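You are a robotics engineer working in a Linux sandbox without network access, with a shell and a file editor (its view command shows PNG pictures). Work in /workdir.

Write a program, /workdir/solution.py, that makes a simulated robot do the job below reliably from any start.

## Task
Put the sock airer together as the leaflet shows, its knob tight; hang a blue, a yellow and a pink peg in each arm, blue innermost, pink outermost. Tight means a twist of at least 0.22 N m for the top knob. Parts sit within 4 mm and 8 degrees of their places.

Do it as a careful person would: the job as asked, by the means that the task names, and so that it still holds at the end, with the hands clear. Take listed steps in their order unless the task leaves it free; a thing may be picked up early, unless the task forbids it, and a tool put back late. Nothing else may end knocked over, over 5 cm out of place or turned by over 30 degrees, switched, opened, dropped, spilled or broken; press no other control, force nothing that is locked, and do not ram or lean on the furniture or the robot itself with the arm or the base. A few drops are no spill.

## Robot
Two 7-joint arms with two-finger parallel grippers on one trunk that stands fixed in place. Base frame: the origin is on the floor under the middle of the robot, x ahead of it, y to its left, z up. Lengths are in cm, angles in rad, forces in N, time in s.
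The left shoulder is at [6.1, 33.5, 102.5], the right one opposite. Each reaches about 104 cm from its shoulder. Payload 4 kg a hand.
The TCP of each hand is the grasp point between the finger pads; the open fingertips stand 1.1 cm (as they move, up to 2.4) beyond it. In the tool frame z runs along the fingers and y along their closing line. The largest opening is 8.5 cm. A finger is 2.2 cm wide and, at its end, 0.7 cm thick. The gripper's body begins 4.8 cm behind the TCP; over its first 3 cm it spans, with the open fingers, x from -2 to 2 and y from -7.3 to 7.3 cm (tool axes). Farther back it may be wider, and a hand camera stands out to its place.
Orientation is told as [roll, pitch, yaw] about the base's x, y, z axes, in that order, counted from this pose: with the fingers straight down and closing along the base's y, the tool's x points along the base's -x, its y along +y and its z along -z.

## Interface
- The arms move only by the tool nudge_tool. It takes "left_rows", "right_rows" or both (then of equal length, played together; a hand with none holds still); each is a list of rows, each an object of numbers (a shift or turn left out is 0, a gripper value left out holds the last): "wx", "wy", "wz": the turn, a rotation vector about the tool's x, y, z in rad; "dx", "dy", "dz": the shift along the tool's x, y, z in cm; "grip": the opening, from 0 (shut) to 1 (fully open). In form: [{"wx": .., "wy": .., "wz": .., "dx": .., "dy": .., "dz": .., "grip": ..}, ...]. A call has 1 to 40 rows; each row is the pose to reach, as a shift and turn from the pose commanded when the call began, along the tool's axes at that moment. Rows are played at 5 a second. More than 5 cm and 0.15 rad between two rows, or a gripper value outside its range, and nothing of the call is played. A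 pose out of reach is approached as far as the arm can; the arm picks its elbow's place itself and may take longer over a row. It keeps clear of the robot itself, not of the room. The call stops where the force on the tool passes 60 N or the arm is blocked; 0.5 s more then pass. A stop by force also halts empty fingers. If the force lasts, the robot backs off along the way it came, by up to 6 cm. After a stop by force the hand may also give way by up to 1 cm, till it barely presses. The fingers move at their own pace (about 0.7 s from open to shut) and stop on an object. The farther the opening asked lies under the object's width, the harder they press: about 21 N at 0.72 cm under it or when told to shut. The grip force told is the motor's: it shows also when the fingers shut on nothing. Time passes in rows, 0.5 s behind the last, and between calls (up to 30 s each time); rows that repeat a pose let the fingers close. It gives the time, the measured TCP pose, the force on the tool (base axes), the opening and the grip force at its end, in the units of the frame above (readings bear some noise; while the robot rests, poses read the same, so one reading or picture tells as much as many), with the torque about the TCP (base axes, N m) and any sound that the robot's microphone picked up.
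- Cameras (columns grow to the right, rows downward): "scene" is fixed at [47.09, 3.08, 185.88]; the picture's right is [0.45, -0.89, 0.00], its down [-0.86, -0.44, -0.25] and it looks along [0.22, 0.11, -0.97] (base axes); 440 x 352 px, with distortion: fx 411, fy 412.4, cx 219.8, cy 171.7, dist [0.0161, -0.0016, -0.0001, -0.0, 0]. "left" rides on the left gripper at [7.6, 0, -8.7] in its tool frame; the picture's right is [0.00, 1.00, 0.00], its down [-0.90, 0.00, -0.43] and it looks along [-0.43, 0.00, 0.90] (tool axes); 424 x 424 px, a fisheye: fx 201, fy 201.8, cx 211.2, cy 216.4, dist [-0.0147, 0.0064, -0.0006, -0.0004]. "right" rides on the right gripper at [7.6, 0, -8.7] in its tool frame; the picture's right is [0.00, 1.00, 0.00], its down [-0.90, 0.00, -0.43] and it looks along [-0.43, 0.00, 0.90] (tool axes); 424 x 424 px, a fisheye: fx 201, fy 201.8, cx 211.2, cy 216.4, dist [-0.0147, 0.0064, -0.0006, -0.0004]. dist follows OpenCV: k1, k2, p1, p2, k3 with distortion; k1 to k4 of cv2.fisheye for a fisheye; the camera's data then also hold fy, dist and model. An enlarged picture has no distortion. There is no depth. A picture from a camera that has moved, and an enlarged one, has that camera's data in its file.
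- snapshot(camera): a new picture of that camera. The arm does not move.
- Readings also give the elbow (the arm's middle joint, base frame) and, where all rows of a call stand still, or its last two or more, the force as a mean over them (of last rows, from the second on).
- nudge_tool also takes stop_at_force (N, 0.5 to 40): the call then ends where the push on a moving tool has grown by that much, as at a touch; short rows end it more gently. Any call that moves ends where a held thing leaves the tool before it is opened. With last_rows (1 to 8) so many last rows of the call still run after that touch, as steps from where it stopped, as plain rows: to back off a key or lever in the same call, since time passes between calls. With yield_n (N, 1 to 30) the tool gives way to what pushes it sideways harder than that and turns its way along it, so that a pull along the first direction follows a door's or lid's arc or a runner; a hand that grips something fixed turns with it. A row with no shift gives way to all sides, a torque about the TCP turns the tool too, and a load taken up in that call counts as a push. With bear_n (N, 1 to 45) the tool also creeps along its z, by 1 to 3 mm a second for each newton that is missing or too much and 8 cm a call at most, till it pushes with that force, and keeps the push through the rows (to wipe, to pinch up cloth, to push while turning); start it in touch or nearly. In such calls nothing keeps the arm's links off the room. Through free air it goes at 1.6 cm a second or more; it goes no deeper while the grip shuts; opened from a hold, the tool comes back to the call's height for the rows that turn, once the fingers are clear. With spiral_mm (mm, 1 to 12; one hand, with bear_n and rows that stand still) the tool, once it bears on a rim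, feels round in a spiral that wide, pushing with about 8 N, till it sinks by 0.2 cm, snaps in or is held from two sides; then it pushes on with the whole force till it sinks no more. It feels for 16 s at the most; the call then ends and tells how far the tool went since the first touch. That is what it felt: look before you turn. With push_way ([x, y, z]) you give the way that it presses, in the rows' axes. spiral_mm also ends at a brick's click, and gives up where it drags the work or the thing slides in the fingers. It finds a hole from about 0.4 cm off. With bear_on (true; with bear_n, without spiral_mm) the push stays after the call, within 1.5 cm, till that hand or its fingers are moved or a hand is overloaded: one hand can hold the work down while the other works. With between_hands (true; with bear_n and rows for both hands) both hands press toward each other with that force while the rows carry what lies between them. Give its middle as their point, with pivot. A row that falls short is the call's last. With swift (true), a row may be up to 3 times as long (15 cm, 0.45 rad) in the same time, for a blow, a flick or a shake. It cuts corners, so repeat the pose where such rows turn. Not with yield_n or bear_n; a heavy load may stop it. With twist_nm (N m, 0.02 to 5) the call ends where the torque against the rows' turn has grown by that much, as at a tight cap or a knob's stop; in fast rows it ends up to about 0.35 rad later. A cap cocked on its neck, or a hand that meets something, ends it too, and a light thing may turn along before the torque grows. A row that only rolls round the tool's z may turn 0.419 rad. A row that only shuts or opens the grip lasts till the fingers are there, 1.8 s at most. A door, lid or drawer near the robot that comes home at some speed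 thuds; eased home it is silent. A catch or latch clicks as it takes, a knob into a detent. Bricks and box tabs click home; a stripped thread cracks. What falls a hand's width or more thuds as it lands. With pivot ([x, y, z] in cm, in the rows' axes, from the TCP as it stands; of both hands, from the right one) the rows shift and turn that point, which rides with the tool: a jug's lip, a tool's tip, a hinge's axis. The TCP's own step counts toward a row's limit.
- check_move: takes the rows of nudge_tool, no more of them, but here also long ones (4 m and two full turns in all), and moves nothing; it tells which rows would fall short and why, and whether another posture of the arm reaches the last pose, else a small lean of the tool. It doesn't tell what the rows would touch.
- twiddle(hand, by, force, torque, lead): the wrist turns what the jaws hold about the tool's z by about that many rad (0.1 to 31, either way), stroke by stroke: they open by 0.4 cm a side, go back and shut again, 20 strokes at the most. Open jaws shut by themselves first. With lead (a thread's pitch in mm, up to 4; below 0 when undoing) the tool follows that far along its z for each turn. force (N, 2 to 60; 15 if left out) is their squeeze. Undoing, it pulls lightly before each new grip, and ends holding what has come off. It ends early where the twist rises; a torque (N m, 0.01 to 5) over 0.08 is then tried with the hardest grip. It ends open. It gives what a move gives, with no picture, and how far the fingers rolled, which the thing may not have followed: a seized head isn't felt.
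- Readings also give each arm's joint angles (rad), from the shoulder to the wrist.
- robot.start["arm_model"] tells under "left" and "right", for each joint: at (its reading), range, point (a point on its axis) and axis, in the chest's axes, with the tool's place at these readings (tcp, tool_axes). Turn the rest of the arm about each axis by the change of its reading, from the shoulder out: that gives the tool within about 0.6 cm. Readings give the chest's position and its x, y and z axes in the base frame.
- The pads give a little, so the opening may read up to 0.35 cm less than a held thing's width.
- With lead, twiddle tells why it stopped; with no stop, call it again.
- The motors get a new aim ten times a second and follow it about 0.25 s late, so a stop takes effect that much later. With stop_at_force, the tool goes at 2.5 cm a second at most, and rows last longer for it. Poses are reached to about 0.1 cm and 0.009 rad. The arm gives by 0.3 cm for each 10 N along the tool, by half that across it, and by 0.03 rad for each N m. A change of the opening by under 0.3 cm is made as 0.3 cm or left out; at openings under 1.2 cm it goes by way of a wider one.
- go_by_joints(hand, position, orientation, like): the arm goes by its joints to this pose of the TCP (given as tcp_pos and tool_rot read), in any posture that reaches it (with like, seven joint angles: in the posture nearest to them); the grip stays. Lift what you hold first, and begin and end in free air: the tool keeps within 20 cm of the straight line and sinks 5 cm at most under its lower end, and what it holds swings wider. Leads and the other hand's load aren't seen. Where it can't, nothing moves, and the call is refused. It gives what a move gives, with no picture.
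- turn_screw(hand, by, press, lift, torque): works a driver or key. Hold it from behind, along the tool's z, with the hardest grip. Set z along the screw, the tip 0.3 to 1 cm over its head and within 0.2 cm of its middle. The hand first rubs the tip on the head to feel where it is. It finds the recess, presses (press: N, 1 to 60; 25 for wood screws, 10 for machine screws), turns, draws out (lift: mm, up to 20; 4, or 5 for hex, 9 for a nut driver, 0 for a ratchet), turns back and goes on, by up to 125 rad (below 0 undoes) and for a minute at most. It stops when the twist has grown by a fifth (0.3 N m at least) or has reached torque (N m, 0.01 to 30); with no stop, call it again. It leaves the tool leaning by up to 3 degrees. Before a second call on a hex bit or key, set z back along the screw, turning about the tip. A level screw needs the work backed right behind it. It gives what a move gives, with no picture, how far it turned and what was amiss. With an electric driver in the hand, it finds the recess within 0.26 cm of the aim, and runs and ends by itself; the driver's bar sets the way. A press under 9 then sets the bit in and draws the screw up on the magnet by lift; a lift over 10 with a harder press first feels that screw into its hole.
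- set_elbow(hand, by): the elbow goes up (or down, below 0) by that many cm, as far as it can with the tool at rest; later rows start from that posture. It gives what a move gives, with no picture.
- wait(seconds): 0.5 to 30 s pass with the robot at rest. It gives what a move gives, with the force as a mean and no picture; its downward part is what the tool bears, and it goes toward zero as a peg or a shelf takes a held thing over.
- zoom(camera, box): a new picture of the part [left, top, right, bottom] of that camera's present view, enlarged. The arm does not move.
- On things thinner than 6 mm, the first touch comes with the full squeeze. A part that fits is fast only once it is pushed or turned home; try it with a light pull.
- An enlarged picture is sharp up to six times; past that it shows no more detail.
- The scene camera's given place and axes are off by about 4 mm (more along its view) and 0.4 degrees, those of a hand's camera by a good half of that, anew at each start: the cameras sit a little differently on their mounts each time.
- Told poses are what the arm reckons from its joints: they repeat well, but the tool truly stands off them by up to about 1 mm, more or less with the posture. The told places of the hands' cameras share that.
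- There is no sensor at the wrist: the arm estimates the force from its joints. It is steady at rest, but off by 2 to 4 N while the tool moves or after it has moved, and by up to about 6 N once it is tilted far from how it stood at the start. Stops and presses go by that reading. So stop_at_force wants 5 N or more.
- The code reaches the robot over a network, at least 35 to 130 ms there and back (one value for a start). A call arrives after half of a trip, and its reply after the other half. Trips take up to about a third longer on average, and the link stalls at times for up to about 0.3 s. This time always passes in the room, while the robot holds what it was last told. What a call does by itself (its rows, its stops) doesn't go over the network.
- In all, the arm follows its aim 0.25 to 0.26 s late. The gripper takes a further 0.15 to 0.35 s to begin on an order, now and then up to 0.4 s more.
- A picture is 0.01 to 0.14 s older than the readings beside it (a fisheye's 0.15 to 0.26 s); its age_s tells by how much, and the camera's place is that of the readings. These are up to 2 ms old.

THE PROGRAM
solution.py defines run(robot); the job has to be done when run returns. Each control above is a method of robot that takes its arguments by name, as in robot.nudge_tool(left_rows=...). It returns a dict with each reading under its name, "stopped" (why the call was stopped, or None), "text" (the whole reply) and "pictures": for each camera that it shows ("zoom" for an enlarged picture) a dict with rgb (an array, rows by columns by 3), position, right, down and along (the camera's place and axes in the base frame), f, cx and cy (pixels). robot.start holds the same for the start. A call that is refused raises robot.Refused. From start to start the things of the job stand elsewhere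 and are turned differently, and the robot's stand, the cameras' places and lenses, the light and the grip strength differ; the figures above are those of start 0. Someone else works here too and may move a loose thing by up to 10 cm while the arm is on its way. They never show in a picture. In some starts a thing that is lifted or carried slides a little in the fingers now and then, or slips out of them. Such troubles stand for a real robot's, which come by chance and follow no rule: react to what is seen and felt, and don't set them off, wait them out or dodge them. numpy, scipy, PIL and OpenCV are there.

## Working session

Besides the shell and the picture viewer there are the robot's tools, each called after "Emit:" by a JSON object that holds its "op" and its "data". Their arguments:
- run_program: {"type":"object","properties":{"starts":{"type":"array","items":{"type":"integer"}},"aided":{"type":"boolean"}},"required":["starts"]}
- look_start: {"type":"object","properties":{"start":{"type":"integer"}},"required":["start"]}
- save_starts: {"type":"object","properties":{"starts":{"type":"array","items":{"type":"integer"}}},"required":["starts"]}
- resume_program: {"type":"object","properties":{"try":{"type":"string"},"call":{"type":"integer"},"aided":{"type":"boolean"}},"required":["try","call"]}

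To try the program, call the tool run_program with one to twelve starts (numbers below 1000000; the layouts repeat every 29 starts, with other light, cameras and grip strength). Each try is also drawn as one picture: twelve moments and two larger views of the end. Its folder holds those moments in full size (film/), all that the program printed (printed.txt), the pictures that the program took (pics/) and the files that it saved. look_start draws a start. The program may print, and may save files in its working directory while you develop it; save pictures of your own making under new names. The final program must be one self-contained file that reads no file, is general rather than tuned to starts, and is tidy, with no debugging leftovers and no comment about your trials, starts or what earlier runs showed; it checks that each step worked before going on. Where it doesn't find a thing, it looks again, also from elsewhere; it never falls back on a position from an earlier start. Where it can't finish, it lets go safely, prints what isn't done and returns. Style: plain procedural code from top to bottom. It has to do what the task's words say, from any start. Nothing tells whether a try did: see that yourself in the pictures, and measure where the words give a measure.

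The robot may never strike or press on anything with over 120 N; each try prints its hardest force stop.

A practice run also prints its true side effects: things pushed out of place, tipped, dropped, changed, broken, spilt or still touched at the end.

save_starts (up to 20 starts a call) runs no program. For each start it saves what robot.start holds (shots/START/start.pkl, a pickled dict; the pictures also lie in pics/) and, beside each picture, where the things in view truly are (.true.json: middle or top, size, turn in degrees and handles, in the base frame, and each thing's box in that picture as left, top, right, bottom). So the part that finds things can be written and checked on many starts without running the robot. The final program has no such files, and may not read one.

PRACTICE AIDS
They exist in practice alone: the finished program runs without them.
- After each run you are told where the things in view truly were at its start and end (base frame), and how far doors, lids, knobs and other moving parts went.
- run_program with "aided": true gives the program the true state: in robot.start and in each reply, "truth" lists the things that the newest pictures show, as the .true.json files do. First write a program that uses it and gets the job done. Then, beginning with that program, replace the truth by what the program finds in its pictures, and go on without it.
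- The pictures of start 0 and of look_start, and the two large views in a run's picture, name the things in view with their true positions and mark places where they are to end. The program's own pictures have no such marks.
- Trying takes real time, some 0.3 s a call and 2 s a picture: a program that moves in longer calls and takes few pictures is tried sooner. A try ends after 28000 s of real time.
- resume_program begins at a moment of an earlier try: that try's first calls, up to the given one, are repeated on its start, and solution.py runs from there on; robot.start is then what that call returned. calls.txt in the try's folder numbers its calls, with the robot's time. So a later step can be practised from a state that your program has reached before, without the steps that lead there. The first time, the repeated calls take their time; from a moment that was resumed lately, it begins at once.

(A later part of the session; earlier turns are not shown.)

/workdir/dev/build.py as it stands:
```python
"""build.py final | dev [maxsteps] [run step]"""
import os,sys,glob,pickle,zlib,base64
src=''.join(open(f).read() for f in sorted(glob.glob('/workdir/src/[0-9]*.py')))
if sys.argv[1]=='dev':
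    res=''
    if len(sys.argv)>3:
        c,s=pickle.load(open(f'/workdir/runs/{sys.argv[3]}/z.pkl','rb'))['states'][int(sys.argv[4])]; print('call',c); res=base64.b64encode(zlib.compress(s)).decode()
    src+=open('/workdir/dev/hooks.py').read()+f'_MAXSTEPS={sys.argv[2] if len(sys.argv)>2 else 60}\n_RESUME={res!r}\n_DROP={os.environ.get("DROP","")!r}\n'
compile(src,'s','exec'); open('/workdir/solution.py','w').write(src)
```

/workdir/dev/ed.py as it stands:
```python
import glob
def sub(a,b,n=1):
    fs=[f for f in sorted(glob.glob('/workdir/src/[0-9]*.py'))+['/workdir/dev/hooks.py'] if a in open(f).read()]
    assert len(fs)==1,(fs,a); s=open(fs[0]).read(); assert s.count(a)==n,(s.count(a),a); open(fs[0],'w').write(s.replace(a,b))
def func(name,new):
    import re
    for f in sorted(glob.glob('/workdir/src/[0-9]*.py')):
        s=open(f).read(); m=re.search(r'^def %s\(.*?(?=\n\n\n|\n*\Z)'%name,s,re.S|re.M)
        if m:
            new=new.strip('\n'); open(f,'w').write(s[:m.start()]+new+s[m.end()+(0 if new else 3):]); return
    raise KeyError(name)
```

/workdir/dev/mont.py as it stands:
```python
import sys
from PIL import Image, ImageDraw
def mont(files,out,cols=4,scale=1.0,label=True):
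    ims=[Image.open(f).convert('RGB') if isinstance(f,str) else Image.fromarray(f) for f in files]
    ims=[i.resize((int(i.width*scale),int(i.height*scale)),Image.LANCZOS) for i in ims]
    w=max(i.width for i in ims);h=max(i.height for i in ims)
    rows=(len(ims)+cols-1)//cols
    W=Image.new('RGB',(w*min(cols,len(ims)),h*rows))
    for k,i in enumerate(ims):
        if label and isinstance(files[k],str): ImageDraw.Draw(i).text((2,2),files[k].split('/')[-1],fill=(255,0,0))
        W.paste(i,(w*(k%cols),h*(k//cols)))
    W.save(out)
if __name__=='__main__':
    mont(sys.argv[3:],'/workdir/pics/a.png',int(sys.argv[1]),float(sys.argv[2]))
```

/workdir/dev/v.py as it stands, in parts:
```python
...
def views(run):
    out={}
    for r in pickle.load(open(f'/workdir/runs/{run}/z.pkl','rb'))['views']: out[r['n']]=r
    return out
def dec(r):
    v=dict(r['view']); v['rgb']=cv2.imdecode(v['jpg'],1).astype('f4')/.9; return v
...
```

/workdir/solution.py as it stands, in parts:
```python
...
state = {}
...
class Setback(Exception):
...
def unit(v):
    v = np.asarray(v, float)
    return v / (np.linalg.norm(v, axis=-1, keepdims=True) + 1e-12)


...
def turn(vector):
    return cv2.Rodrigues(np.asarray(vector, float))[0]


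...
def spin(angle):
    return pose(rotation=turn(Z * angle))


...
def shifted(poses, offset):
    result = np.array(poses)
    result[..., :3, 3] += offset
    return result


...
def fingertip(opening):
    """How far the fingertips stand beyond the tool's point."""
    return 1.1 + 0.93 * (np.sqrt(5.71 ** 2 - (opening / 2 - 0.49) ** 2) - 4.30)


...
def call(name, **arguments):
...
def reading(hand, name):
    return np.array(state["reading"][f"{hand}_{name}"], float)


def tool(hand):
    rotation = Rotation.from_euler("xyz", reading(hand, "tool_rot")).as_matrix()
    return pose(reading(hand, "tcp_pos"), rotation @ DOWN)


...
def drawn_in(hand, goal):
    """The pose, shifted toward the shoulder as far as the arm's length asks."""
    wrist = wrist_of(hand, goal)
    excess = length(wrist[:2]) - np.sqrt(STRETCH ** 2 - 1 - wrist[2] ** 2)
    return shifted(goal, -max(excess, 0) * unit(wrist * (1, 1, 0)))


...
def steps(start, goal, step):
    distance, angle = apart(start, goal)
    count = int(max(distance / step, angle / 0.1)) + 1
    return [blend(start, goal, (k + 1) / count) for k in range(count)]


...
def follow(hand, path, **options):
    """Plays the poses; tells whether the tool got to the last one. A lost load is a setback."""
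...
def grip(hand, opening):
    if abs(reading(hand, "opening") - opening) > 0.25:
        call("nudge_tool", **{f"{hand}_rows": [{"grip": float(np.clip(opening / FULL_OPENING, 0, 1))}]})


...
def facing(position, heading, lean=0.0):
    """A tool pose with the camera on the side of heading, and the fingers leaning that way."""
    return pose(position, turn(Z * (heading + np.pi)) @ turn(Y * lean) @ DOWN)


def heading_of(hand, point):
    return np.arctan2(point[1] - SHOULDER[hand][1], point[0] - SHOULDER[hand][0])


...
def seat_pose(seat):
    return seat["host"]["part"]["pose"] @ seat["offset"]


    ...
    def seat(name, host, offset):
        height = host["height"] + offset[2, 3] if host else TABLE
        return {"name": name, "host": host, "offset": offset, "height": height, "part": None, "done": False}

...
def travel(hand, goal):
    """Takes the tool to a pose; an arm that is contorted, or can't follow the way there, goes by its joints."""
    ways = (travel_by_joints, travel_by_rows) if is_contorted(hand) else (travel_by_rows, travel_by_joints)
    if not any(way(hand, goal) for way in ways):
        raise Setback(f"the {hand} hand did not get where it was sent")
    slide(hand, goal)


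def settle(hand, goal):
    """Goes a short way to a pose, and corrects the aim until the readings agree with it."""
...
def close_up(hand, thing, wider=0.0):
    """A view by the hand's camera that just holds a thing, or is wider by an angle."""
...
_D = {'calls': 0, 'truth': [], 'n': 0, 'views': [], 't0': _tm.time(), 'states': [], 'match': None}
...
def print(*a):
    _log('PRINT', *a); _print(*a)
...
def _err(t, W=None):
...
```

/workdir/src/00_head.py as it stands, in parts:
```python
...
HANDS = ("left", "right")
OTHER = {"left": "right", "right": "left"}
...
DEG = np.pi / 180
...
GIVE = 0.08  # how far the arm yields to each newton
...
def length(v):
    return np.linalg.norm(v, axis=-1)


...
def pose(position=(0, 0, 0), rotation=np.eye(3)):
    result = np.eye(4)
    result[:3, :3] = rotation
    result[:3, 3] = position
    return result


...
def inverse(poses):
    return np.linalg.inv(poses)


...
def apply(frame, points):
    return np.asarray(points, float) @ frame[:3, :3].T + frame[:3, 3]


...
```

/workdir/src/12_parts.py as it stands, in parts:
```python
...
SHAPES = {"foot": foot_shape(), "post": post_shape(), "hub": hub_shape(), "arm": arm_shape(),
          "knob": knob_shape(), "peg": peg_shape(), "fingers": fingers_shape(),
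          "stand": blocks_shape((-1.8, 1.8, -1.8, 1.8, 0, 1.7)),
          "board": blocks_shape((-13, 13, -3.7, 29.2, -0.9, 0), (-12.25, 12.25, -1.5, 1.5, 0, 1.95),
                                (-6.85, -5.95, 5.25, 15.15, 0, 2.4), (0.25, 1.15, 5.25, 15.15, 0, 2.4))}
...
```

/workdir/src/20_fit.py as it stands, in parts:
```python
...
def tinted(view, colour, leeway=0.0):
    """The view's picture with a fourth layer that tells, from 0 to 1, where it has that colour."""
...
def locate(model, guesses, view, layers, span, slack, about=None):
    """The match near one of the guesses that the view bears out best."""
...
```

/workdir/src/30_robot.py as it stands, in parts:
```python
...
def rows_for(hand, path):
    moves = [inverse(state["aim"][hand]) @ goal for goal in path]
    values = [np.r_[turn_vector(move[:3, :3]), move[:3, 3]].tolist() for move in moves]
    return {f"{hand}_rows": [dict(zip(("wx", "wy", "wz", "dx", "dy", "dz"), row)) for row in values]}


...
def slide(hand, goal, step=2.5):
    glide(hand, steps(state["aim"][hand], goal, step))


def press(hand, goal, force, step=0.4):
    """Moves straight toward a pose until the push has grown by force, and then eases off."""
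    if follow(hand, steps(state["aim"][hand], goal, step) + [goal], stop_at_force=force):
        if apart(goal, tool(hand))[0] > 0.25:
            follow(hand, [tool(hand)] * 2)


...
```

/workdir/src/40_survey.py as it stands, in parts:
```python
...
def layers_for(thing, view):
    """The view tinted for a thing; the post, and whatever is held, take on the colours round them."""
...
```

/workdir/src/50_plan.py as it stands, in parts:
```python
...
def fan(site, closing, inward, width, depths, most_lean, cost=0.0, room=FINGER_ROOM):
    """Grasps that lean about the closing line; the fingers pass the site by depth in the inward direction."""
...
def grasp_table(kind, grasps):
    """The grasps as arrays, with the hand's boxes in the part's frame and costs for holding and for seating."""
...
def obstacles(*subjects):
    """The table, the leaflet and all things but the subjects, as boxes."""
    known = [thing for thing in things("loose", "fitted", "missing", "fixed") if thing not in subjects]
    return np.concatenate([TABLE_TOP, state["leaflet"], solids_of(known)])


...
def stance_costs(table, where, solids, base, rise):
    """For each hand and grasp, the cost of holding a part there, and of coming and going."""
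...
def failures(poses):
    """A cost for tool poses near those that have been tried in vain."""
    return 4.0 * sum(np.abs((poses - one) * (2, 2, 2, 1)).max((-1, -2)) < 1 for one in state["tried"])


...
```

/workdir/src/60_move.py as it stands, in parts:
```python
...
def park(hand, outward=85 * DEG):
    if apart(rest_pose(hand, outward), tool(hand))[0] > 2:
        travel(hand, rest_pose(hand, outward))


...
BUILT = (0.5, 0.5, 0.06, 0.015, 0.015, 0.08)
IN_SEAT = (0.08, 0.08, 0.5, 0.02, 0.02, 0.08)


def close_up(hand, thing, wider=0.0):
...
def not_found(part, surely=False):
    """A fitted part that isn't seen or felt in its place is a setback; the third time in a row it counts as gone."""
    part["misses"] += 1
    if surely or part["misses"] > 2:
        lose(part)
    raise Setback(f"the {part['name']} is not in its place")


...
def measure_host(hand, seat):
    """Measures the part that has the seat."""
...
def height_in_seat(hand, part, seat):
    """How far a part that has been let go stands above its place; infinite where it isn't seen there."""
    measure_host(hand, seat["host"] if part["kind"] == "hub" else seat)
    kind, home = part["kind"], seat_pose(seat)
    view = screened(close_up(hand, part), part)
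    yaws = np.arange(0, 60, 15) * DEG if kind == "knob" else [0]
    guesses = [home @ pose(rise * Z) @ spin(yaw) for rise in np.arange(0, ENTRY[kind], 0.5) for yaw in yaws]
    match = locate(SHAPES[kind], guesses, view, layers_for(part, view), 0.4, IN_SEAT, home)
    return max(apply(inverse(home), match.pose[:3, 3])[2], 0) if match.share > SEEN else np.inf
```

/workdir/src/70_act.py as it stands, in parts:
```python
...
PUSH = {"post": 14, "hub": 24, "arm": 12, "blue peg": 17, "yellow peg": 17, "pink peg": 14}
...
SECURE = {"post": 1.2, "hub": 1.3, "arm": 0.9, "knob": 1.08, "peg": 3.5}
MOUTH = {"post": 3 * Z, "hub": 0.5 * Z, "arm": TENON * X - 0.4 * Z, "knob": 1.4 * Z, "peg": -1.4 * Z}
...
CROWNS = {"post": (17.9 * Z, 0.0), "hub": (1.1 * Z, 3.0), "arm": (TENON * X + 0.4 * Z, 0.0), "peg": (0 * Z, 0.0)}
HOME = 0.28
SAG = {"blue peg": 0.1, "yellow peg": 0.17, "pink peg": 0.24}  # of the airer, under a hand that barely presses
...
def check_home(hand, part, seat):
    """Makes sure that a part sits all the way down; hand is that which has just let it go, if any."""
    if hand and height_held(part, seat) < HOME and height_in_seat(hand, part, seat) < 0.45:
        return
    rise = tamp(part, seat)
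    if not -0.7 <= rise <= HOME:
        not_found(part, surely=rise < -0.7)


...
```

Emit:
{"op": "resume_program", "data": {"try": "037_start140", "call": 915, "aided": true}}

```text
start 140: the program ran to its end; ended at 1682 s after 36 calls; force stops 0; side effects: none; picture: runs/043_start140/film.png
truly, at the start (base frame, cm): airer foot middle [70.9, 17.3, 74.6], turned 157.0 degrees; square post middle [81.6, 41.0, 81.8], turned -90.0 degrees; square hub middle [80.8, -12.5, 74.0], turned -80.0 degrees; slotted arm middle [66.4, 48.8, 74.7], turned -90.0 degrees; slotted arm middle [71.6, 44.9, 74.7], turned 88.0 degrees; slotted arm middle [65.6, -15.7, 74.7], turned -90.0 degrees; slotted arm middle [71.2, -18.5, 74.7], turned 81.0 degrees; pink airer peg middle [58.9, 56.5, 75.9], turned -90.0 degrees; blue airer peg middle [58.9, 52.3, 75.9], turned -90.0 degrees; yellow airer peg middle [58.9, 48.1, 75.9], turned -90.0 degrees; yellow airer peg middle [58.9, 43.9, 75.9], turned -90.0 degrees; pink airer peg middle [58.9, 39.7, 75.9], turned -90.0 degrees; blue airer peg middle [58.8, 35.5, 75.9], turned -90.0 degrees; yellow airer peg middle [58.1, -8.0, 75.9], turned -90.0 degrees; pink airer peg middle [58.1, -12.2, 75.9], turned -90.0 degrees; blue airer peg middle [58.1, -16.4, 75.9], turned -90.0 degrees
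truly, at the end (base frame, cm): airer foot middle [61.8, 13.9, 74.6], turned 180.0 degrees; square post middle [61.8, 13.9, 83.1], turned -90.0 degrees; square hub middle [61.8, 13.9, 88.8], turned -92.0 degrees; slotted arm middle [62.1, 21.9, 89.3], turned 88.0 degrees; slotted arm middle [53.8, 14.2, 89.3], turned 178.0 degrees; slotted arm middle [61.6, 5.9, 89.3], turned -91.0 degrees; slotted arm middle [69.8, 13.5, 89.3], turned -3.0 degrees; pink airer peg middle [48.6, 14.3, 89.1], turned 178.0 degrees; blue airer peg middle [55.6, 14.1, 89.1], turned 177.0 degrees; yellow airer peg middle [71.5, 13.4, 89.1], turned 177.0 degrees; yellow airer peg middle [62.2, 23.6, 89.1], turned 89.0 degrees; pink airer peg middle [62.2, 27.1, 89.1], turned 88.0 degrees; blue airer peg middle [62.1, 20.1, 89.1], turned 88.0 degrees; yellow airer peg middle [52.1, 14.2, 89.1], turned -2.0 degrees; pink airer peg middle [75.0, 13.2, 89.4], turned -4.0 degrees; blue airer peg middle [68.0, 13.6, 89.3], turned -3.0 degrees
left [[ 0.97 -0.    0.26 -0.51]
 [-0.   -1.    0.    0.  ]
 [ 0.26 -0.   -0.97  1.36]
 [ 0.    0.    0.    1.  ]] 1.4
gripped [75.02 13.37 89.49] y-3.3 t0.4 ERR [ 0.02  0.27 -0.11] y1 t-5 [-1.5 -0.8  0.9]
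pressed [ 8.5 -1.8 17.2] [ 0.15  0.07 -0.34]
[0. 0. 0.] [75.   13.38 89.49] y-3.3 t0.5 ERR [ 0.    0.18 -0.01] y1 t-3 [-2.4 -1.  -0.6]
    0 ERR [ 0.03  0.14 -0.01] y-1 t0
pressed [ 8.  -1.9 16.6] [ 0.15 -0.34 -0.42]
[0.1 0.  0. ] [75.01 13.32 89.47] y-3.5 t0.4 ERR [ 0.11  0.12 -0.03] y1 t-2 [-2.9 -1.   0.5]
    0 ERR [ 0.03  0.14 -0.01] y-1 t0
pressed [10.1 -2.4 21.2] [ 0.16  0.02 -0.51]
[0. 0. 0.] [75.02 13.36 89.5 ] y-3.5 t0.4 ERR [ 0.12  0.16 -0.1 ] y1 t-1 [-3.  -0.6 -0.3]
     ERR [ 0.03  0.14 -0.11] y-1 t-1
pressed [ 9.5 -1.2 19.9] [ 0.18  0.31 -0.58]
[-0.07 -0.   -0.  ] [75.   13.36 89.47] y-3.5 t0.3 ERR [ 0.1   0.16 -0.03] y1 t-2 [-4.6 -0.1 -0.8]
     ERR [ 0.03  0.14 -0.11] y-1 t-1
free [75.   13.36 89.47] y-3.5 t0.3 ERR [-0.    0.16  0.07] y1 t-1 [-2.9 -0.6 -0.6]
The sock airer is complete.
```

```bash
cd /workdir; cat > /tmp/exp2.py <<'E'

def _true(tag, hand, part):
    close_up(hand, part); print(tag, _err(part)[-32:], reading(hand, 'force'), [u['foot_top_z'] for u in _D['truth'] if 'pink' in u['name'] and u['centre'][0] > 73])
def check_home(hand, part, seat):
    hand = 'left'
    part['pose'] = seat_pose(seat)
    top = seat_pose(seat)[:3, 3] + fingertip(0) * Z + (0.4, 0, 0)
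    home = facing(top, heading_of(hand, top), 0.2)
    travel(hand, drawn_in(hand, shifted(home, 4 * Z)))
    grip(hand, 0)
    for force, slope in ((30, 0.3), (44, 0.3), (44, 0.3)):
        way = unit(Z + slope * seat_pose(seat)[:3, 0])
        settle(hand, shifted(home, 0.7 * way))
        r = call('nudge_tool', left_rows=[{}] * 25, bear_n=force, push_way=(-way @ tool(hand)[:3,:3]).tolist())
        print(r['stopped'], r.get('heard'), tool(hand)[:3,3]-home[:3,3])
        _true('pressed', hand, part); print('   ', _err(seat["host"]["part"])[-32:])
        state['aim'][hand] = tool(hand)
        follow(hand, steps(tool(hand), shifted(home, 3 * way), 1.0))
        state['aim'][hand] = tool(hand)
        _true('free', hand, part)
    grip(hand, 8)
    for h in (0.0, 1.2):
        travel(hand, drawn_in(hand, facing(top + Z * 1 - 9 * turn(Z * (h - 1.57)) @ X, h - 1.57, 1.0) @ spin(0)))
        v = close_up(hand, part); cv2.imwrite('side%d.jpg' % h, v['rgb'][..., ::-1].clip(0, 255).astype('u1'))
E
python dev/build.py dev 1 037_start140 23; cat /tmp/exp2.py >> solution.py
```

```text
call 915
```

Emit:
{"op": "resume_program", "data": {"try": "037_start140", "call": 915, "aided": true}}

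```text
start 140: the program ran to its end; ended at 1690 s after 36 calls; force stops 0; side effects: none; picture: runs/044_start140/film.png
truly, at the start (base frame, cm): airer foot middle [70.9, 17.3, 74.6], turned 157.0 degrees; square post middle [81.6, 41.0, 81.8], turned -90.0 degrees; square hub middle [80.8, -12.5, 74.0], turned -80.0 degrees; slotted arm middle [66.4, 48.8, 74.7], turned -90.0 degrees; slotted arm middle [71.6, 44.9, 74.7], turned 88.0 degrees; slotted arm middle [65.6, -15.7, 74.7], turned -90.0 degrees; slotted arm middle [71.2, -18.5, 74.7], turned 81.0 degrees; pink airer peg middle [58.9, 56.5, 75.9], turned -90.0 degrees; blue airer peg middle [58.9, 52.3, 75.9], turned -90.0 degrees; yellow airer peg middle [58.9, 48.1, 75.9], turned -90.0 degrees; yellow airer peg middle [58.9, 43.9, 75.9], turned -90.0 degrees; pink airer peg middle [58.9, 39.7, 75.9], turned -90.0 degrees; blue airer peg middle [58.8, 35.5, 75.9], turned -90.0 degrees; yellow airer peg middle [58.1, -8.0, 75.9], turned -90.0 degrees; pink airer peg middle [58.1, -12.2, 75.9], turned -90.0 degrees; blue airer peg middle [58.1, -16.4, 75.9], turned -90.0 degrees
truly, at the end (base frame, cm): airer foot middle [61.8, 13.9, 74.6], turned 180.0 degrees; square post middle [61.8, 13.9, 83.2], turned -90.0 degrees; square hub middle [61.8, 13.9, 88.8], turned -92.0 degrees; slotted arm middle [62.1, 21.9, 89.3], turned 88.0 degrees; slotted arm middle [53.8, 14.2, 89.3], turned 178.0 degrees; slotted arm middle [61.6, 5.9, 89.3], turned -91.0 degrees; slotted arm middle [69.8, 13.6, 89.3], turned -3.0 degrees; pink airer peg middle [48.7, 14.3, 89.1], turned 178.0 degrees; blue airer peg middle [55.6, 14.1, 89.1], turned 177.0 degrees; yellow airer peg middle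 [71.5, 13.4, 89.1], turned 177.0 degrees; yellow airer peg middle [62.2, 23.7, 89.1], turned 89.0 degrees; pink airer peg middle [62.3, 27.1, 89.1], turned 88.0 degrees; blue airer peg middle [62.1, 20.1, 89.1], turned 88.0 degrees; yellow airer peg middle [52.1, 14.2, 89.1], turned -2.0 degrees; pink airer peg middle [75.1, 13.3, 89.1], turned -3.0 degrees; blue airer peg middle [68.0, 13.6, 89.3], turned -3.0 degrees
None None [ 0.04  0.02 -0.04]
pressed  ERR [-0.61  0.16  0.1 ] y-1 t-5 [ 7.3 -1.7 28.9] [[85.9, 92.1]]
     ERR [-0.5   0.19  0.2 ] y-1 t-2
free  ERR [-0.61  0.16 -0.  ] y-1 t-5 [-1.4 -0.6  4.2] [[86.0, 92.2]]
stopped in row 25 (left hand): the arm was blocked; the commanded pose is now the measured one None [ 0.08 -0.04 -0.09]
pressed  ERR [-0.61  0.06  0.2 ] y-1 t-2 [-5.4  0.5  4.3] [[85.8, 91.9]]
     ERR [-0.5   0.19  0.2 ] y-1 t-1
free  ERR [-0.41  0.06 -0.  ] y-1 t-3 [-2.8 -1.2 -0.3] [[86.1, 92.2]]
stopped in row 25 (left hand): the arm was blocked; the commanded pose is now the measured one None [ 0.08 -0.   -0.16]
pressed  ERR [-0.61  0.06  0.3 ] y-1 t-2 [-5.3  0.4  4.9] [[85.8, 91.8]]
     ERR [-0.6   0.19  0.2 ] y-1 t-2
free  ERR [-0.31  0.06 -0.1 ] y-1 t-3 [-2.4 -0.1 -1. ] [[86.1, 92.2]]
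The sock airer is complete.
```

```bash
cd /workdir; rm -rf runs/03[89]* runs/04[0-4]*; python - <<'E'
import sys; sys.path.insert(0,'dev')
from ed import *
func('tamp','''
def feel_height(hand, part, home):
    """Presses on a part with the fingertips, and tells how far above their pose at home it stops them."""
    force = PUSH[part["name"]]
    settle(hand, shifted(home, (SECURE[part["kind"]] + 1) * Z))
    over = state["aim"][hand]
    press(hand, shifted(home, -(0.3 + GIVE * force) * Z), force, 0.25)
    rise = tool(hand)[2, 3] - home[2, 3] + SAG.get(part["name"], 0)
    slide(hand, over, 1.0)
    return rise


def bear_down(hand, touch, force):
    """From that tool pose, keeps up a push for some seconds; it aims within the foot's rim, lest the airer tip."""
    lever = apply(touch, fingertip(0) * Z) - state["seats"][0]["part"]["pose"][:3, 3]
    back = unit(lever - unit(lever * (1, 1, 0)) * min(length(lever[:2]), 7))
    settle(hand, shifted(touch, 0.5 * back))
    start = state["aim"][hand]
    call("nudge_tool", **rows_for(hand, [start] * 30), bear_n=force, push_way=(-back @ start[:3, :3]).tolist())
    clear = shifted(start, (GIVE * force + 3) * back)
    follow(hand, steps(start, clear, 0.8) + [clear] * 3)
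    state["aim"][hand] = tool(hand)


def tamp(part, seat):
    """Pushes a part down with the fingertips, and tells by touch how far it still stands above its place."""
    kind = part["kind"]
    crown, opening = CROWNS[kind]
    ways = [(shifted(way, 0.6 * unit(way[:3, 2] * (1, 1, 0))), *rest) for angle in range(0, 180, 30)
            for way, *rest in fan(crown, turn(Z * angle * DEG) @ X, -Z, opening, [0.0], 30, room=0)]
    table = grasp_table(kind, ways)
    base = table["seating"] + failures(seat_pose(seat) @ table["poses"])
    costs = stance_costs(table, seat_pose(seat), obstacles(part), base, 5)
    side, best = np.unravel_index(costs.argmin(), costs.shape)
    hand, way = HANDS[side], table["poses"][best]
    park(OTHER[hand])
    state["tried"].append(seat_pose(seat) @ way)
    travel(hand, drawn_in(hand, shifted(state["tried"][-1], (SECURE[kind] + 2.5) * Z)))
    grip(hand, 6.0)
    measure_host(hand, seat)
    if kind == "peg" and np.isinf(height_in_seat(hand, part, seat)):
        not_found(part)
    state["tried"].pop()
    grip(hand, opening)
    home = seat_pose(seat) @ way
    rise = feel_height(hand, part, home)
    if rise > HOME:
        bear_down(hand, shifted(home, rise * Z), 30 + 4 * part["misses"])
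        rise = feel_height(hand, part, home)
    return rise
''')
sub('''    if not -0.7 <= rise <= HOME:
        not_found''','''    if not -0.7 <= rise <= HOME + 0.05 * part["misses"]:
        not_found''')
E
python dev/build.py dev 3 037_start140 23
```

```text
call 915
```

Emit:
{"op": "resume_program", "data": {"try": "037_start140", "call": 915, "aided": true}}

```text
start 140: the program ran to its end; ended at 1726 s after 110 calls; force stops 0; side effects: none; picture: runs/045_start140/film.png
truly, at the start (base frame, cm): airer foot middle [70.9, 17.3, 74.6], turned 157.0 degrees; square post middle [81.6, 41.0, 81.8], turned -90.0 degrees; square hub middle [80.8, -12.5, 74.0], turned -80.0 degrees; slotted arm middle [66.4, 48.8, 74.7], turned -90.0 degrees; slotted arm middle [71.6, 44.9, 74.7], turned 88.0 degrees; slotted arm middle [65.6, -15.7, 74.7], turned -90.0 degrees; slotted arm middle [71.2, -18.5, 74.7], turned 81.0 degrees; pink airer peg middle [58.9, 56.5, 75.9], turned -90.0 degrees; blue airer peg middle [58.9, 52.3, 75.9], turned -90.0 degrees; yellow airer peg middle [58.9, 48.1, 75.9], turned -90.0 degrees; yellow airer peg middle [58.9, 43.9, 75.9], turned -90.0 degrees; pink airer peg middle [58.9, 39.7, 75.9], turned -90.0 degrees; blue airer peg middle [58.8, 35.5, 75.9], turned -90.0 degrees; yellow airer peg middle [58.1, -8.0, 75.9], turned -90.0 degrees; pink airer peg middle [58.1, -12.2, 75.9], turned -90.0 degrees; blue airer peg middle [58.1, -16.4, 75.9], turned -90.0 degrees
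truly, at the end (base frame, cm): airer foot middle [61.8, 13.9, 74.6], turned 180.0 degrees; square post middle [61.8, 13.9, 83.1], turned -90.0 degrees; square hub middle [61.8, 13.9, 88.8], turned -92.0 degrees; slotted arm middle [62.1, 22.0, 89.3], turned 88.0 degrees; slotted arm middle [53.7, 14.2, 89.3], turned 178.0 degrees; slotted arm middle [61.6, 5.9, 89.3], turned -91.0 degrees; slotted arm middle [69.8, 13.5, 89.3], turned -3.0 degrees; pink airer peg middle [48.6, 14.3, 89.1], turned 178.0 degrees; blue airer peg middle [55.6, 14.1, 89.1], turned 177.0 degrees; yellow airer peg middle [71.5, 13.4, 89.1], turned 177.0 degrees; yellow airer peg middle [62.1, 23.7, 89.1], turned 89.0 degrees; pink airer peg middle [62.2, 27.2, 89.1], turned 88.0 degrees; blue airer peg middle [62.0, 20.1, 89.1], turned 88.0 degrees; yellow airer peg middle [52.1, 14.2, 89.1], turned -2.0 degrees; pink airer peg middle [75.0, 13.1, 89.6], turned -3.0 degrees; blue airer peg middle [68.0, 13.6, 89.3], turned -4.0 degrees
Trying again: the pink peg is not in its place.
Trying again: the pink peg is not in its place.
Trying again: the pink peg is not where it was.
cut short
```

```bash
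cd /workdir; cut -c1-200 runs/045_start140/log.txt; grep -n "STEP [12] " runs/037_start133/log.txt
```

```text
   4   1628 STEP 0 pink peg 1 real 6 cpu 2
   8   1637   v1 host left q0.72 e17.8 arm#18 [69.7  13.76 89.3 ] y-3.6 t0.0 ERR [-0.1   0.26  0.  ] y-1 t0
   9   1637   v2 host left q0.73 e18.2 arm#18 [69.48 13.78 89.3 ] y-3.5 t0.1 ERR [-0.32  0.28  0.  ] y-1 t0
  10   1637   v3 seated left q0.34 e0.3 pink peg#16 [74.86 13.52 89.52] y-4.6 t1.1 ERR [-0.14  0.42 -0.08] y-2 t-6
  10   1637   rise inf
  10   1637 PRINT Trying again: the pink peg is not in its place.
  38   1646 survey s4 scene cpu 12 missing []
  38   1646 STEP 1 pink peg 1 real 49 cpu 16
  42   1671   v5 host left q0.74 e17.0 arm#18 [69.71 13.58 89.3 ] y-3.8 t0.1 ERR [-0.09  0.08  0.  ] y-1 t0
  43   1671   v6 host left q0.73 e16.3 arm#18 [69.77 13.62 89.3 ] y-3.8 t0.1 ERR [-0.03  0.12  0.  ] y-1 t0
  44   1671   v7 seated left q0.27 e-0.5 pink peg#16 [74.89 13.45 89.43] y-4.1 t1.2 ERR [-0.11  0.35 -0.17] y-1 t-6
  44   1671   rise inf
  44   1671 PRINT Trying again: the pink peg is not in its place.
  75   1684 survey s8 scene cpu 15 missing []
  75   1684 STEP 2 pink peg 1 real 114 cpu 34
  75   1684 way pink peg left cost 2.1  g7 at [-0.51  0.    1.36] z [ 0.26  0.   -0.97] y [-0. -1. -0.] hold 0.3
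  82   1713   v9 loose left q0.33 e-0.1 pink peg#16 [73.63 13.28 93.84] y-1.3 t14.5
  82   1713 PRINT Trying again: the pink peg is not where it was.
 110   1724 survey s10 scene cpu 16 missing []
 110   1724 STEP 3 pink peg 1 real 182 cpu 55
 110   1724 PRINT cut short
 110   1724 END real 182 cpu 55
10:  54     81 STEP 1 post 1 real 546 cpu 95
57: 151    196 STEP 2 post 1 real 853 cpu 145
```

```bash
cd /workdir; cat src/20_fit.py; cat dev/v.py; cat dev/lib.py | head -60
```

```text
# ---------------------------------------------------------------- measuring in pictures

def project(view, points):
    local = (points - view["pose"][:3, 3]) @ view["pose"][:3, :3]
    return local[..., :2] / np.maximum(local[..., 2:], 0.1) * view["f"] + view["centre"]


def sample(image, pixels):
    pixels = pixels.astype(np.float32)
    return cv2.remap(image, pixels[..., 0], pixels[..., 1], cv2.INTER_LINEAR, borderMode=cv2.BORDER_REPLICATE)


def in_picture(view, pixels, margin=2):
    return ((pixels > margin) & (pixels < np.array(view["rgb"].shape[1::-1]) - 1 - margin)).all(-1)


def visible_edges(model, where, view):
    """Edge samples that the view shows: points, pixels, outward normals, outline flags, lengths in pixels."""
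    eye = apply(inverse(where), view["pose"][:3, 3])
    points, along, face_a, face_b, rounding = np.split(model["edges"], [3, 6, 9, 12], 1)
    sight = unit(eye - points)
    facing = np.sort(np.c_[(face_a * sight).sum(1), (face_b * sight).sum(1)], 1)
    outline = facing[:, 0] < 0
    outward = unit(np.cross(along, sight))
    outward *= np.where((outward * (face_a + face_b)).sum(1, keepdims=True) < 0, -1, 1)
    points = points + rounding * np.where(outline[:, None], outward, unit(face_a + face_b))
    keep = (facing[:, 1] > 0) & (outline | (rounding[:, 0] < 0.11) & (facing[:, 0] > 0.12))
    keep &= length(np.cross(unit(along), sight)) > 0.1
    pixels = project(view, apply(where, points))
    keep &= in_picture(view, pixels)
    keep[keep] = ~hidden(points[keep], eye, model["core"])
    keep[keep] = ~hidden(apply(where, points[keep]), view["pose"][:3, 3], view["blockers"])
    points, pixels = points[keep], pixels[keep]
    tangent = project(view, apply(where, points + along[keep])) - pixels
    normals = unit(np.c_[-tangent[:, 1], tangent[:, 0]])
    beyond = project(view, apply(where, points + 0.01 * outward[keep])) - pixels
    normals *= np.sign((normals * beyond).sum(1, keepdims=True))
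    return points, pixels, normals, outline[keep], length(tangent)


def nearest_edges(image, pixels, normals, reach):
    """For each pixel, how far along its normal the likeliest image edge lies, and its strength."""
    step = 0.5 if reach < 5 else 1.0
    offsets = np.arange(-reach - 2, reach + 2.1, step)
    line = pixels[:, None] + offsets[:, None] * normals[:, None]
    aside = np.c_[-normals[:, 1], normals[:, 0]][:, None]
    profile = sum(sample(image, line + k * aside) for k in (-2, 0, 2)) / 3
    slope = length(profile[:, 2:] - profile[:, :-2]) / (2 * step)
    left, peak, right = slope[:, :-2], slope[:, 1:-1], slope[:, 2:]
    strength = peak ** 2 / (peak ** 2 + 12) * ((peak >= left) & (peak > right))
    liking = strength * np.sqrt(peak) * np.exp(-(1.5 * offsets[2:-2] / reach) ** 2)
    best = np.arange(len(pixels)), liking.argmax(1)
    between = (right - left)[best] / (2 * np.maximum((2 * peak - left - right)[best], 1e-3))
    return offsets[2:-2][best[1]] + step * np.clip(between, -1, 1), strength[best]


def nudged(where, change):
    return where @ pose(change[:3], turn(change[3:]))


def pixel_scale(view, point):
    return view["f"] / max((point - view["pose"][:3, 3]) @ view["pose"][:3, 2], 1)


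def fit(model, where, view, expected, slack, about, reaches):
    """Moves the model onto the edges in the view.

    slack tells how far it may be from the expected pose: three shifts and three turns in the frame about.
    """
    firmness = np.diag(1 / np.square(slack))
    for reach in reaches:
        points, pixels, normals = visible_edges(model, where, view)[:3]
        if len(points) < 8:
            break
        points = apply(where, points)
        slopes = [project(view, points + 0.001 * axis) - pixels for axis in about[:3, :3].T]
        by_shift = np.stack([(slope * normals).sum(1) for slope in slopes], 1) * 1000
        rows = np.c_[by_shift, np.cross(apply(inverse(about), points), by_shift)]
        offsets, strengths = nearest_edges(view["rgb"], pixels, normals, reach)
        back = inverse(about) @ expected @ inverse(where) @ about
        pull = firmness @ np.r_[back[:3, 3], turn_vector(back[:3, :3])]
        change = np.zeros(6)
        for scale in (0.8, 0.4, 0.25, 0.25):
            weights = strengths / (1 + ((offsets - rows @ change) / (scale * reach)) ** 2) ** 2 * 0.5 / reach
            change = np.linalg.solve((rows.T * weights) @ rows + firmness, (rows.T * weights) @ offsets + pull)
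        where = nudged(about, change) @ inverse(about) @ where
    return where


CLIPPED, BLEACHED = 251, 230
GREY = [(0, 0.7, 0, 0.18), (0, -0.5, 0, 0.15), (1, -0.35, 0, 0.1), (-1, 0.35, 0, 0.1)]
# Each colour is a set of bounds on log(green / red), log(blue / red) and log(green).
COLOURS = {"mint": [(1, 0, 0, -0.06), (1, -0.6, 0, -0.09)], "blue": [(0, 0.5, 0, -0.14)],
           "pink": [(-1, 0, 0, -0.14), (-1.35, 1, 0, -0.06)], "brown": [(0, -0.7, 0, -0.36)],
           "yellow": [(1.15, -0.5, 0, -0.19), (0, -0.5, 0, -0.25)], "any": [(0, 0, 0, 1)],
           "white": GREY + [(0, 0, 0.3, -1.27)], "dark": GREY + [(0, 0, -0.3, 1.48)]}


def chroma(rgb):
    red, green, blue = np.moveaxis(np.log(rgb + 4), -1, 0)
    return np.stack([green - red, blue - red, green], -1)


def tinted(view, colour, leeway=0.0):
    """The view's picture with a fourth layer that tells, from 0 to 1, where it has that colour."""
    bounds = np.array(COLOURS[colour], np.float32)
    if "chroma" not in view:
        view["chroma"] = chroma(view["rgb"])
    margin = np.min([view["chroma"] @ bound[:3] + bound[3] for bound in bounds], 0)
    if colour == "mint":
        margin = np.maximum(margin, (view["rgb"].min(-1) - BLEACHED) / 100)
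    return np.dstack([view["rgb"], np.clip((margin + leeway) / 0.08 + 0.5, 0, 1)])


def rated(model, where, view, layers):
    """A pose with the share of the model's edges that the view confirms, and their net length."""
    _, pixels, normals, outline, lengths = visible_edges(model, where, view)
    if len(pixels) < 8:
        return Match(-np.inf, 0.0, where)
    offsets, strengths = nearest_edges(view["rgb"], pixels, normals, 2.5)
    inside, outside = sample(layers, np.array([pixels - 3 * normals, pixels + 3 * normals]))[..., 3]
    found = strengths * np.exp(-(offsets / 1.5) ** 2)
    found *= 0.2 + 0.8 * np.where(outline, inside, np.maximum(inside, outside))
    # Edges that fall on one another in the picture count once.
    pixels = pixels + offsets[:, None] * normals
    between = pixels[:, None] - pixels
    across = (between * normals).sum(2)
    along = np.abs((between * normals[:, ::-1] * (-1, 1)).sum(2))
    overlap = np.exp(-(across / 3) ** 2) * np.maximum(1 - along / lengths, 0) * (normals @ normals.T) ** 4
    weights = lengths / overlap.sum(1) / pixel_scale(view, apply(where, model["middle"]))
    evidence = weights @ (found - np.where(outline, 0.4, 0.25))
    weights *= np.where(outline, 1, 0.5)
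    return Match(evidence, weights @ found / (weights.sum() + 1.5), where)


def slid(model, guess, view, layers, span):
    """The guess, shifted across the view to where colour and contrast suit it best, and a score."""
    _, pixels, normals, outline, _ = visible_edges(model, guess, view)
    if outline.sum() < 8:
        return guess, 0.0
    scale = pixel_scale(view, apply(guess, model["middle"]))
    grain = np.clip(span / 7, 0.1, 0.35)
    steps = np.arange(-round(span / grain), round(span / grain) + 1) * grain
    shifts = np.stack(np.meshgrid(steps, steps), -1).reshape(-1, 1, 2)
    pixels, normals = (values[outline][::outline.sum() // 70 + 1] for values in (pixels, normals))
    inside, outside = (sample(layers, pixels + scale * (shifts + side * grain * normals)) for side in (-1, 1))
    contrast = np.square(inside - outside)[..., :3].sum(-1)
    scores = (inside[..., 3] * (1 - 0.5 * outside[..., 3]) * contrast / (contrast + 400)).mean(1)
    return shifted(guess, view["pose"][:3, :2] @ shifts[scores.argmax(), 0]), scores.max()


def locate(model, guesses, view, layers, span, slack, about=None):
    """The match near one of the guesses that the view bears out best."""
    def frame(where):
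        return pose(apply(where, model["middle"])) if about is None else about

    def settled(start, guess):
        reach = np.clip(0.45 * pixel_scale(view, apply(start, model["middle"])), 6, 12)
        where = fit(model, start, view, guess, slack, frame(start), (reach, 0.7 * reach, 4, 2.5, 2))
        return rated(model, where, view, layers), guess

    rough = sorted(((*slid(model, guess, view, layers, span), guess) for guess in guesses), key=lambda r: -r[1])
    results = [settled(start, guess) for start, _, guess in rough[:16]] + [settled(guesses[0], guesses[0])]
    chance = np.random.default_rng(0)
    scatter = np.minimum(slack, (0.15, 0.15, 0.3, 0.15, 0.15, 0.05))
    for kept, rounds in ((4, 3), (1, 6)):
        results = sorted(results, key=lambda result: -result[0].evidence)[:kept]
        for k in list(range(len(results))) * rounds:
            match, guess = results[k]
            jolt = nudged(frame(match.pose), chance.normal(size=6) * scatter) @ inverse(frame(match.pose))
            results[k] = max(results[k], settled(jolt @ match.pose, guess), key=lambda result: result[0].evidence)
    return results[0][0]


from lib import *
def views(run):
    out={}
    for r in pickle.load(open(f'/workdir/runs/{run}/z.pkl','rb'))['views']: out[r['n']]=r
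    return out
def dec(r):
    v=dict(r['view']); v['rgb']=cv2.imdecode(v['jpg'],1).astype('f4')/.9; return v
def pic(r,s=1,W=None):
    v=dec(r); im=draw(v,[(SHAPES[r['model']],r['match'][2] if W is None else W)],s); cv2.putText(im,'%d %s %.2f'%(r['n'],r['tag'],r['match'][1]),(3,14),0,.5,(0,0,255),1); return im
if __name__=='__main__':
    s=float(sys.argv[1]); ims=[]
    for a in sys.argv[2:]:
        if 'start' in a: V=views(a)
        else: ims.append(pic(V[int(a)],s))
    mont(ims,'/workdir/pics/a.png',int(1700/400/s),1)
import glob,pickle,sys,time,json
import numpy as np
np.set_printoptions(precision=3,suppress=True,linewidth=170)
for _f in sorted(glob.glob('/workdir/src/[0-9]*.py')):
    exec(compile(open(_f).read(),_f,'exec'))
sys.path.insert(0,'/workdir/dev')
from mont import mont
def zp(n): return pickle.load(open(glob.glob(f'/workdir/runs/{n}*')[0]+'/z.pkl','rb'))
def asview(p):
    return dict(rgb=cv2.GaussianBlur(p['rgb'].astype('f4'),(0,0),0.8),raw=p['rgb'],pose=pose(p['position'],Rotation.from_matrix(np.array([p['right'],p['down'],p['along']]).T).as_matrix()),f=p['f'],centre=np.array([p['cx'],p['cy']]),blockers=np.zeros((0,15)))
def draw(view,items,s=2,gamma=0.8):
    im=cv2.resize((255*(np.clip(view.get('raw',view['rgb']),0,255)/255.)**gamma).astype('u1'),None,fx=s,fy=s,interpolation=cv2.INTER_CUBIC)
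    for k,(model,T) in enumerate(items):
        _,px,n,o,_=visible_edges(model,T,view)
        for u,oo in zip(px,o): cv2.circle(im,tuple(np.round(((u+.5)*s-.5)*16).astype(int)),int(9*s),[(255,0,0),(0,0,255),(0,255,255)][k%3],-1,cv2.LINE_AA,4)
    return im
def tpose(t): return pose(t['centre'],turn(Z*t['yaw']*DEG))
def zs(name):
    z=pickle.load(open(f'/workdir/runs/{name}/z.pkl','rb'))
    for v in z.values(): v['rgb']=v['rgb'].astype('f4')
    return z
def u8(v): return np.clip(v['rgb'],0,255).astype('u1')
def wire(im,view,solids,s=1,col=(0,255,255),off=(0,0)):
    for c in corners(solids):
        p=((project(view,c)-off+.5)*s-.5)
        for i in range(8):
            for b in (1,2,4):
                if not i&b: cv2.line(im,tuple(np.round(p[i]*16).astype(int)),tuple(np.round(p[i|b]*16).astype(int)),col,1,cv2.LINE_AA,4)
    return im
def sub(view,c,r):
    u=project(view,np.array(c,float)); k=length(project(view,c+view['pose'][:3,0])-u); lo=np.maximum(u-r*k,0).astype(int); hi=(u+r*k).astype(int)
    return {**view,'rgb':view['rgb'][lo[1]:hi[1],lo[0]:hi[0]],'centre':view['centre']-lo}
```

```bash
cd /workdir/dev; cat > s1.py <<'E'
from v import *
import os
rows=[]
for run in sys.argv[1:]:
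  for d in sorted(glob.glob('/workdir/runs/'+run+'*')):
    V=views(os.path.basename(d))
    for n,r in V.items():
        if r['tag']!='seated' or r['kind']!='peg': continue
        v=dec(r); home=r['args'][2]; L=tinted(v,r['colour'],.02); out=[]
        for slack,about in ((IN_SEAT,home),((0.08,0.08,0.5,0.06,0.06,0.08),home@pose(-1.8*Z)),((0.08,0.08,0.5,0.1,0.1,0.08),home@pose(-1.4*Z))):
            m=locate(SHAPES['peg'],r['guesses'],v,L,.4,slack,about); c=apply(m.pose,(0,0,-3))
            T=[u for u in r['truth'] if r['colour'] in u['name'] and length(u['centre']-c)<2]
            out+= [m.share, apply(inverse(home),m.pose[:3,3])[2], (c-T[0]['centre'])[2] if T else np.nan, np.arccos(min(1,m.pose[2,2]))/DEG]
        out.append(T[0]['tilt'] if T else np.nan); rows.append(out)
        if min(out[0],out[4])<.45 or max(out[1],out[5],out[9])>.3 or out[7]>5: print(os.path.basename(d),n,np.round(out,2))
rows=np.array(rows); print(len(rows)); print('mean',np.nanmean(rows,0)); print('sd',np.nanstd(rows,0)); print('min',np.nanmin(rows,0)); print('max',np.nanmax(rows,0))
E
OMP_NUM_THREADS=1 OPENBLAS_NUM_THREADS=1 python s1.py 037 045
```

```text
037_start123 233 [0.42 0.29 0.38 0.08 0.47 0.23 0.32 1.12 0.48 0.22 0.32 2.11 1.  ]
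037_start123 244 [0.48 0.05 0.15 0.02 0.45 0.12 0.22 0.59 0.45 0.13 0.22 1.04 2.  ]
037_start126 186 [0.45 0.11 0.1  0.09 0.46 0.11 0.11 0.8  0.46 0.33 0.33 2.54 2.  ]
037_start132 198 [0.62 0.24 0.25 0.09 0.62 0.33 0.34 0.66 0.62 0.33 0.34 1.03 1.  ]
037_start132 209 [0.45 0.25 0.35 0.01 0.48 0.11 0.21 0.85 0.49 0.11 0.21 1.31 1.  ]
037_start132 219 [0.45 0.15 0.14 0.06 0.46 0.37 0.36 0.3  0.57 0.34 0.34 4.47 2.  ]
037_start134 181 [ 0.42  0.22  0.21  0.1   0.53 -0.44 -0.45  0.77  0.58 -0.44 -0.46  1.31  2.  ]
037_start134 211 [0.64 0.44  nan 0.18 0.72 0.17  nan 2.25 0.72 0.11  nan 3.76  nan]
037_start136 182 [0.41 0.35 0.34 0.   0.47 0.27 0.27 1.35 0.49 0.26 0.25 2.66 0.  ]
037_start139 201 [ 0.45 -0.35 -0.35  0.06  0.56 -0.31 -0.31  1.34  0.65 -0.26 -0.25  5.08  1.  ]
037_start140 202 [ 0.41  0.    0.2   0.06  0.41 -0.01  0.18  1.1   0.39  0.49  0.69  0.79  2.  ]
037_start140 212 [0.45 0.15  nan 0.05 0.45 0.39  nan 1.58 0.46 0.37  nan 2.86  nan]
037_start140 223 [ 0.74  0.75  0.05  0.11  0.75  0.66 -0.04  2.23  0.75  0.64 -0.05  3.44  4.  ]
037_start140 226 [ 0.46  0.6  -0.1   1.04  0.58  0.67 -0.03  3.56  0.58  0.66 -0.03  4.3   4.  ]
037_start140 230 [ 0.46  0.32 -0.19  0.29  0.46  0.37 -0.13  1.69  0.53  0.47 -0.01  7.6   7.  ]
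037_start140 234 [ 0.48  0.3  -0.2   0.54  0.53  0.34 -0.15  2.84  0.62  0.4  -0.06  7.74  7.  ]
037_start141 170 [0.45 0.15 0.16 0.09 0.46 0.43 0.45 2.13 0.49 0.39 0.41 4.42 3.  ]
037_start141 190 [0.49 0.33 0.25 0.19 0.57 0.31 0.23 1.48 0.57 0.32 0.24 1.88 4.  ]
037_start210 141 [0.67 0.26  nan 0.04 0.68 0.32  nan 1.31 0.69 0.12  nan 1.95  nan]
037_start210 176 [0.69 0.23 0.13 0.14 0.68 0.21 0.11 0.92 0.68 0.31 0.21 1.12 2.  ]
037_start235 202 [0.44 0.48  nan 0.05 0.49 0.39  nan 1.88 0.51 0.37  nan 3.4   nan]
037_start235 205 [0.47 0.34  nan 0.15 0.49 0.36  nan 1.94 0.49 0.55  nan 3.03  nan]
037_start235 225 [0.38 0.1  0.09 0.04 0.39 0.46 0.45 1.57 0.38 0.11 0.1  0.87 2.  ]
037_start237 177 [ 0.5  -0.3  -0.09  0.05  0.41  0.21  0.42  0.29  0.42  0.21  0.41  0.61  0.  ]
037_start237 197 [0.43 0.21  nan 0.07 0.43 0.19  nan 0.76 0.43 0.19  nan 1.13  nan]
045_start140 3 [ 0.38  0.44 -0.06  1.1   0.38  0.53  0.03  2.84  0.43  0.65  0.18  8.15  7.  ]
045_start140 7 [ 0.29  0.74  0.25  0.69  0.64  0.36 -0.11  6.45  0.63  0.36 -0.12  6.49  7.  ]
152
mean [0.621 0.059 0.021 0.156 0.643 0.06  0.025 1.078 0.648 0.065 0.036 1.808 1.544]
sd [0.101 0.202 0.179 0.18  0.087 0.198 0.186 0.747 0.085 0.202 0.191 1.382 1.403]
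min [ 0.295 -0.817 -0.808  0.004  0.381 -0.825 -0.816  0.109  0.384 -0.829 -0.82   0.19   0.   ]
max [0.763 0.75  0.385 1.251 0.767 0.665 0.45  6.452 0.766 0.662 0.686 8.155 7.   ]
```

```bash
cd /workdir; python - <<'E'
import sys; sys.path.insert(0,'dev')
from ed import *
sub('''IN_SEAT = (0.08, 0.08, 0.5, 0.02, 0.02, 0.08)
''','''IN_SEAT = (0.08, 0.08, 0.5, 0.02, 0.02, 0.08)
HANGING = (0.08, 0.08, 0.5, 0.09, 0.09, 0.08)
''')
sub('''    match = locate(SHAPES[kind], guesses, view, layers_for(part, view), 0.4, IN_SEAT, home)
''','''    slack, about = (HANGING, home @ pose(MOUTH[kind])) if kind == "peg" else (IN_SEAT, home)
    match = locate(SHAPES[kind], guesses, view, layers_for(part, view), 0.4, slack, about)
''')
E
python dev/build.py dev 3 037_start140 23
```

```text
call 915
```

Emit:
{"op": "resume_program", "data": {"try": "037_start140", "call": 915, "aided": true}}

```text
start 140: the program ran to its end; ended at 1753 s after 77 calls; force stops 0; side effects: none; picture: runs/046_start140/film.png
truly, at the start (base frame, cm): airer foot middle [70.9, 17.3, 74.6], turned 157.0 degrees; square post middle [81.6, 41.0, 81.8], turned -90.0 degrees; square hub middle [80.8, -12.5, 74.0], turned -80.0 degrees; slotted arm middle [66.4, 48.8, 74.7], turned -90.0 degrees; slotted arm middle [71.6, 44.9, 74.7], turned 88.0 degrees; slotted arm middle [65.6, -15.7, 74.7], turned -90.0 degrees; slotted arm middle [71.2, -18.5, 74.7], turned 81.0 degrees; pink airer peg middle [58.9, 56.5, 75.9], turned -90.0 degrees; blue airer peg middle [58.9, 52.3, 75.9], turned -90.0 degrees; yellow airer peg middle [58.9, 48.1, 75.9], turned -90.0 degrees; yellow airer peg middle [58.9, 43.9, 75.9], turned -90.0 degrees; pink airer peg middle [58.9, 39.7,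 75.9], turned -90.0 degrees; blue airer peg middle [58.8, 35.5, 75.9], turned -90.0 degrees; yellow airer peg middle [58.1, -8.0, 75.9], turned -90.0 degrees; pink airer peg middle [58.1, -12.2, 75.9], turned -90.0 degrees; blue airer peg middle [58.1, -16.4, 75.9], turned -90.0 degrees
truly, at the end (base frame, cm): airer foot middle [61.8, 13.9, 74.6], turned 180.0 degrees; square post middle [61.8, 13.9, 83.1], turned -90.0 degrees; square hub middle [61.8, 13.9, 88.8], turned -92.0 degrees; slotted arm middle [62.1, 22.0, 89.3], turned 88.0 degrees; slotted arm middle [53.7, 14.2, 89.3], turned 178.0 degrees; slotted arm middle [61.6, 5.9, 89.3], turned -91.0 degrees; slotted arm middle [69.8, 13.5, 89.3], turned -3.0 degrees; pink airer peg middle [48.6, 14.3, 89.1], turned 178.0 degrees; blue airer peg middle [55.6, 14.1, 89.1], turned 177.0 degrees; yellow airer peg middle [71.5, 13.4, 89.1], turned 177.0 degrees; yellow airer peg middle [62.2, 23.7, 89.1], turned 89.0 degrees; pink airer peg middle [62.2, 27.2, 89.1], turned 88.0 degrees; blue airer peg middle [62.0, 20.1, 89.1], turned 88.0 degrees; yellow airer peg middle [52.1, 14.2, 89.1], turned -2.0 degrees; pink airer peg middle [75.0, 13.2, 89.2], turned -3.0 degrees; blue airer peg middle [68.0, 13.6, 89.3], turned -4.0 degrees
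Trying again: the pink peg is not in its place.
The sock airer is complete.
```

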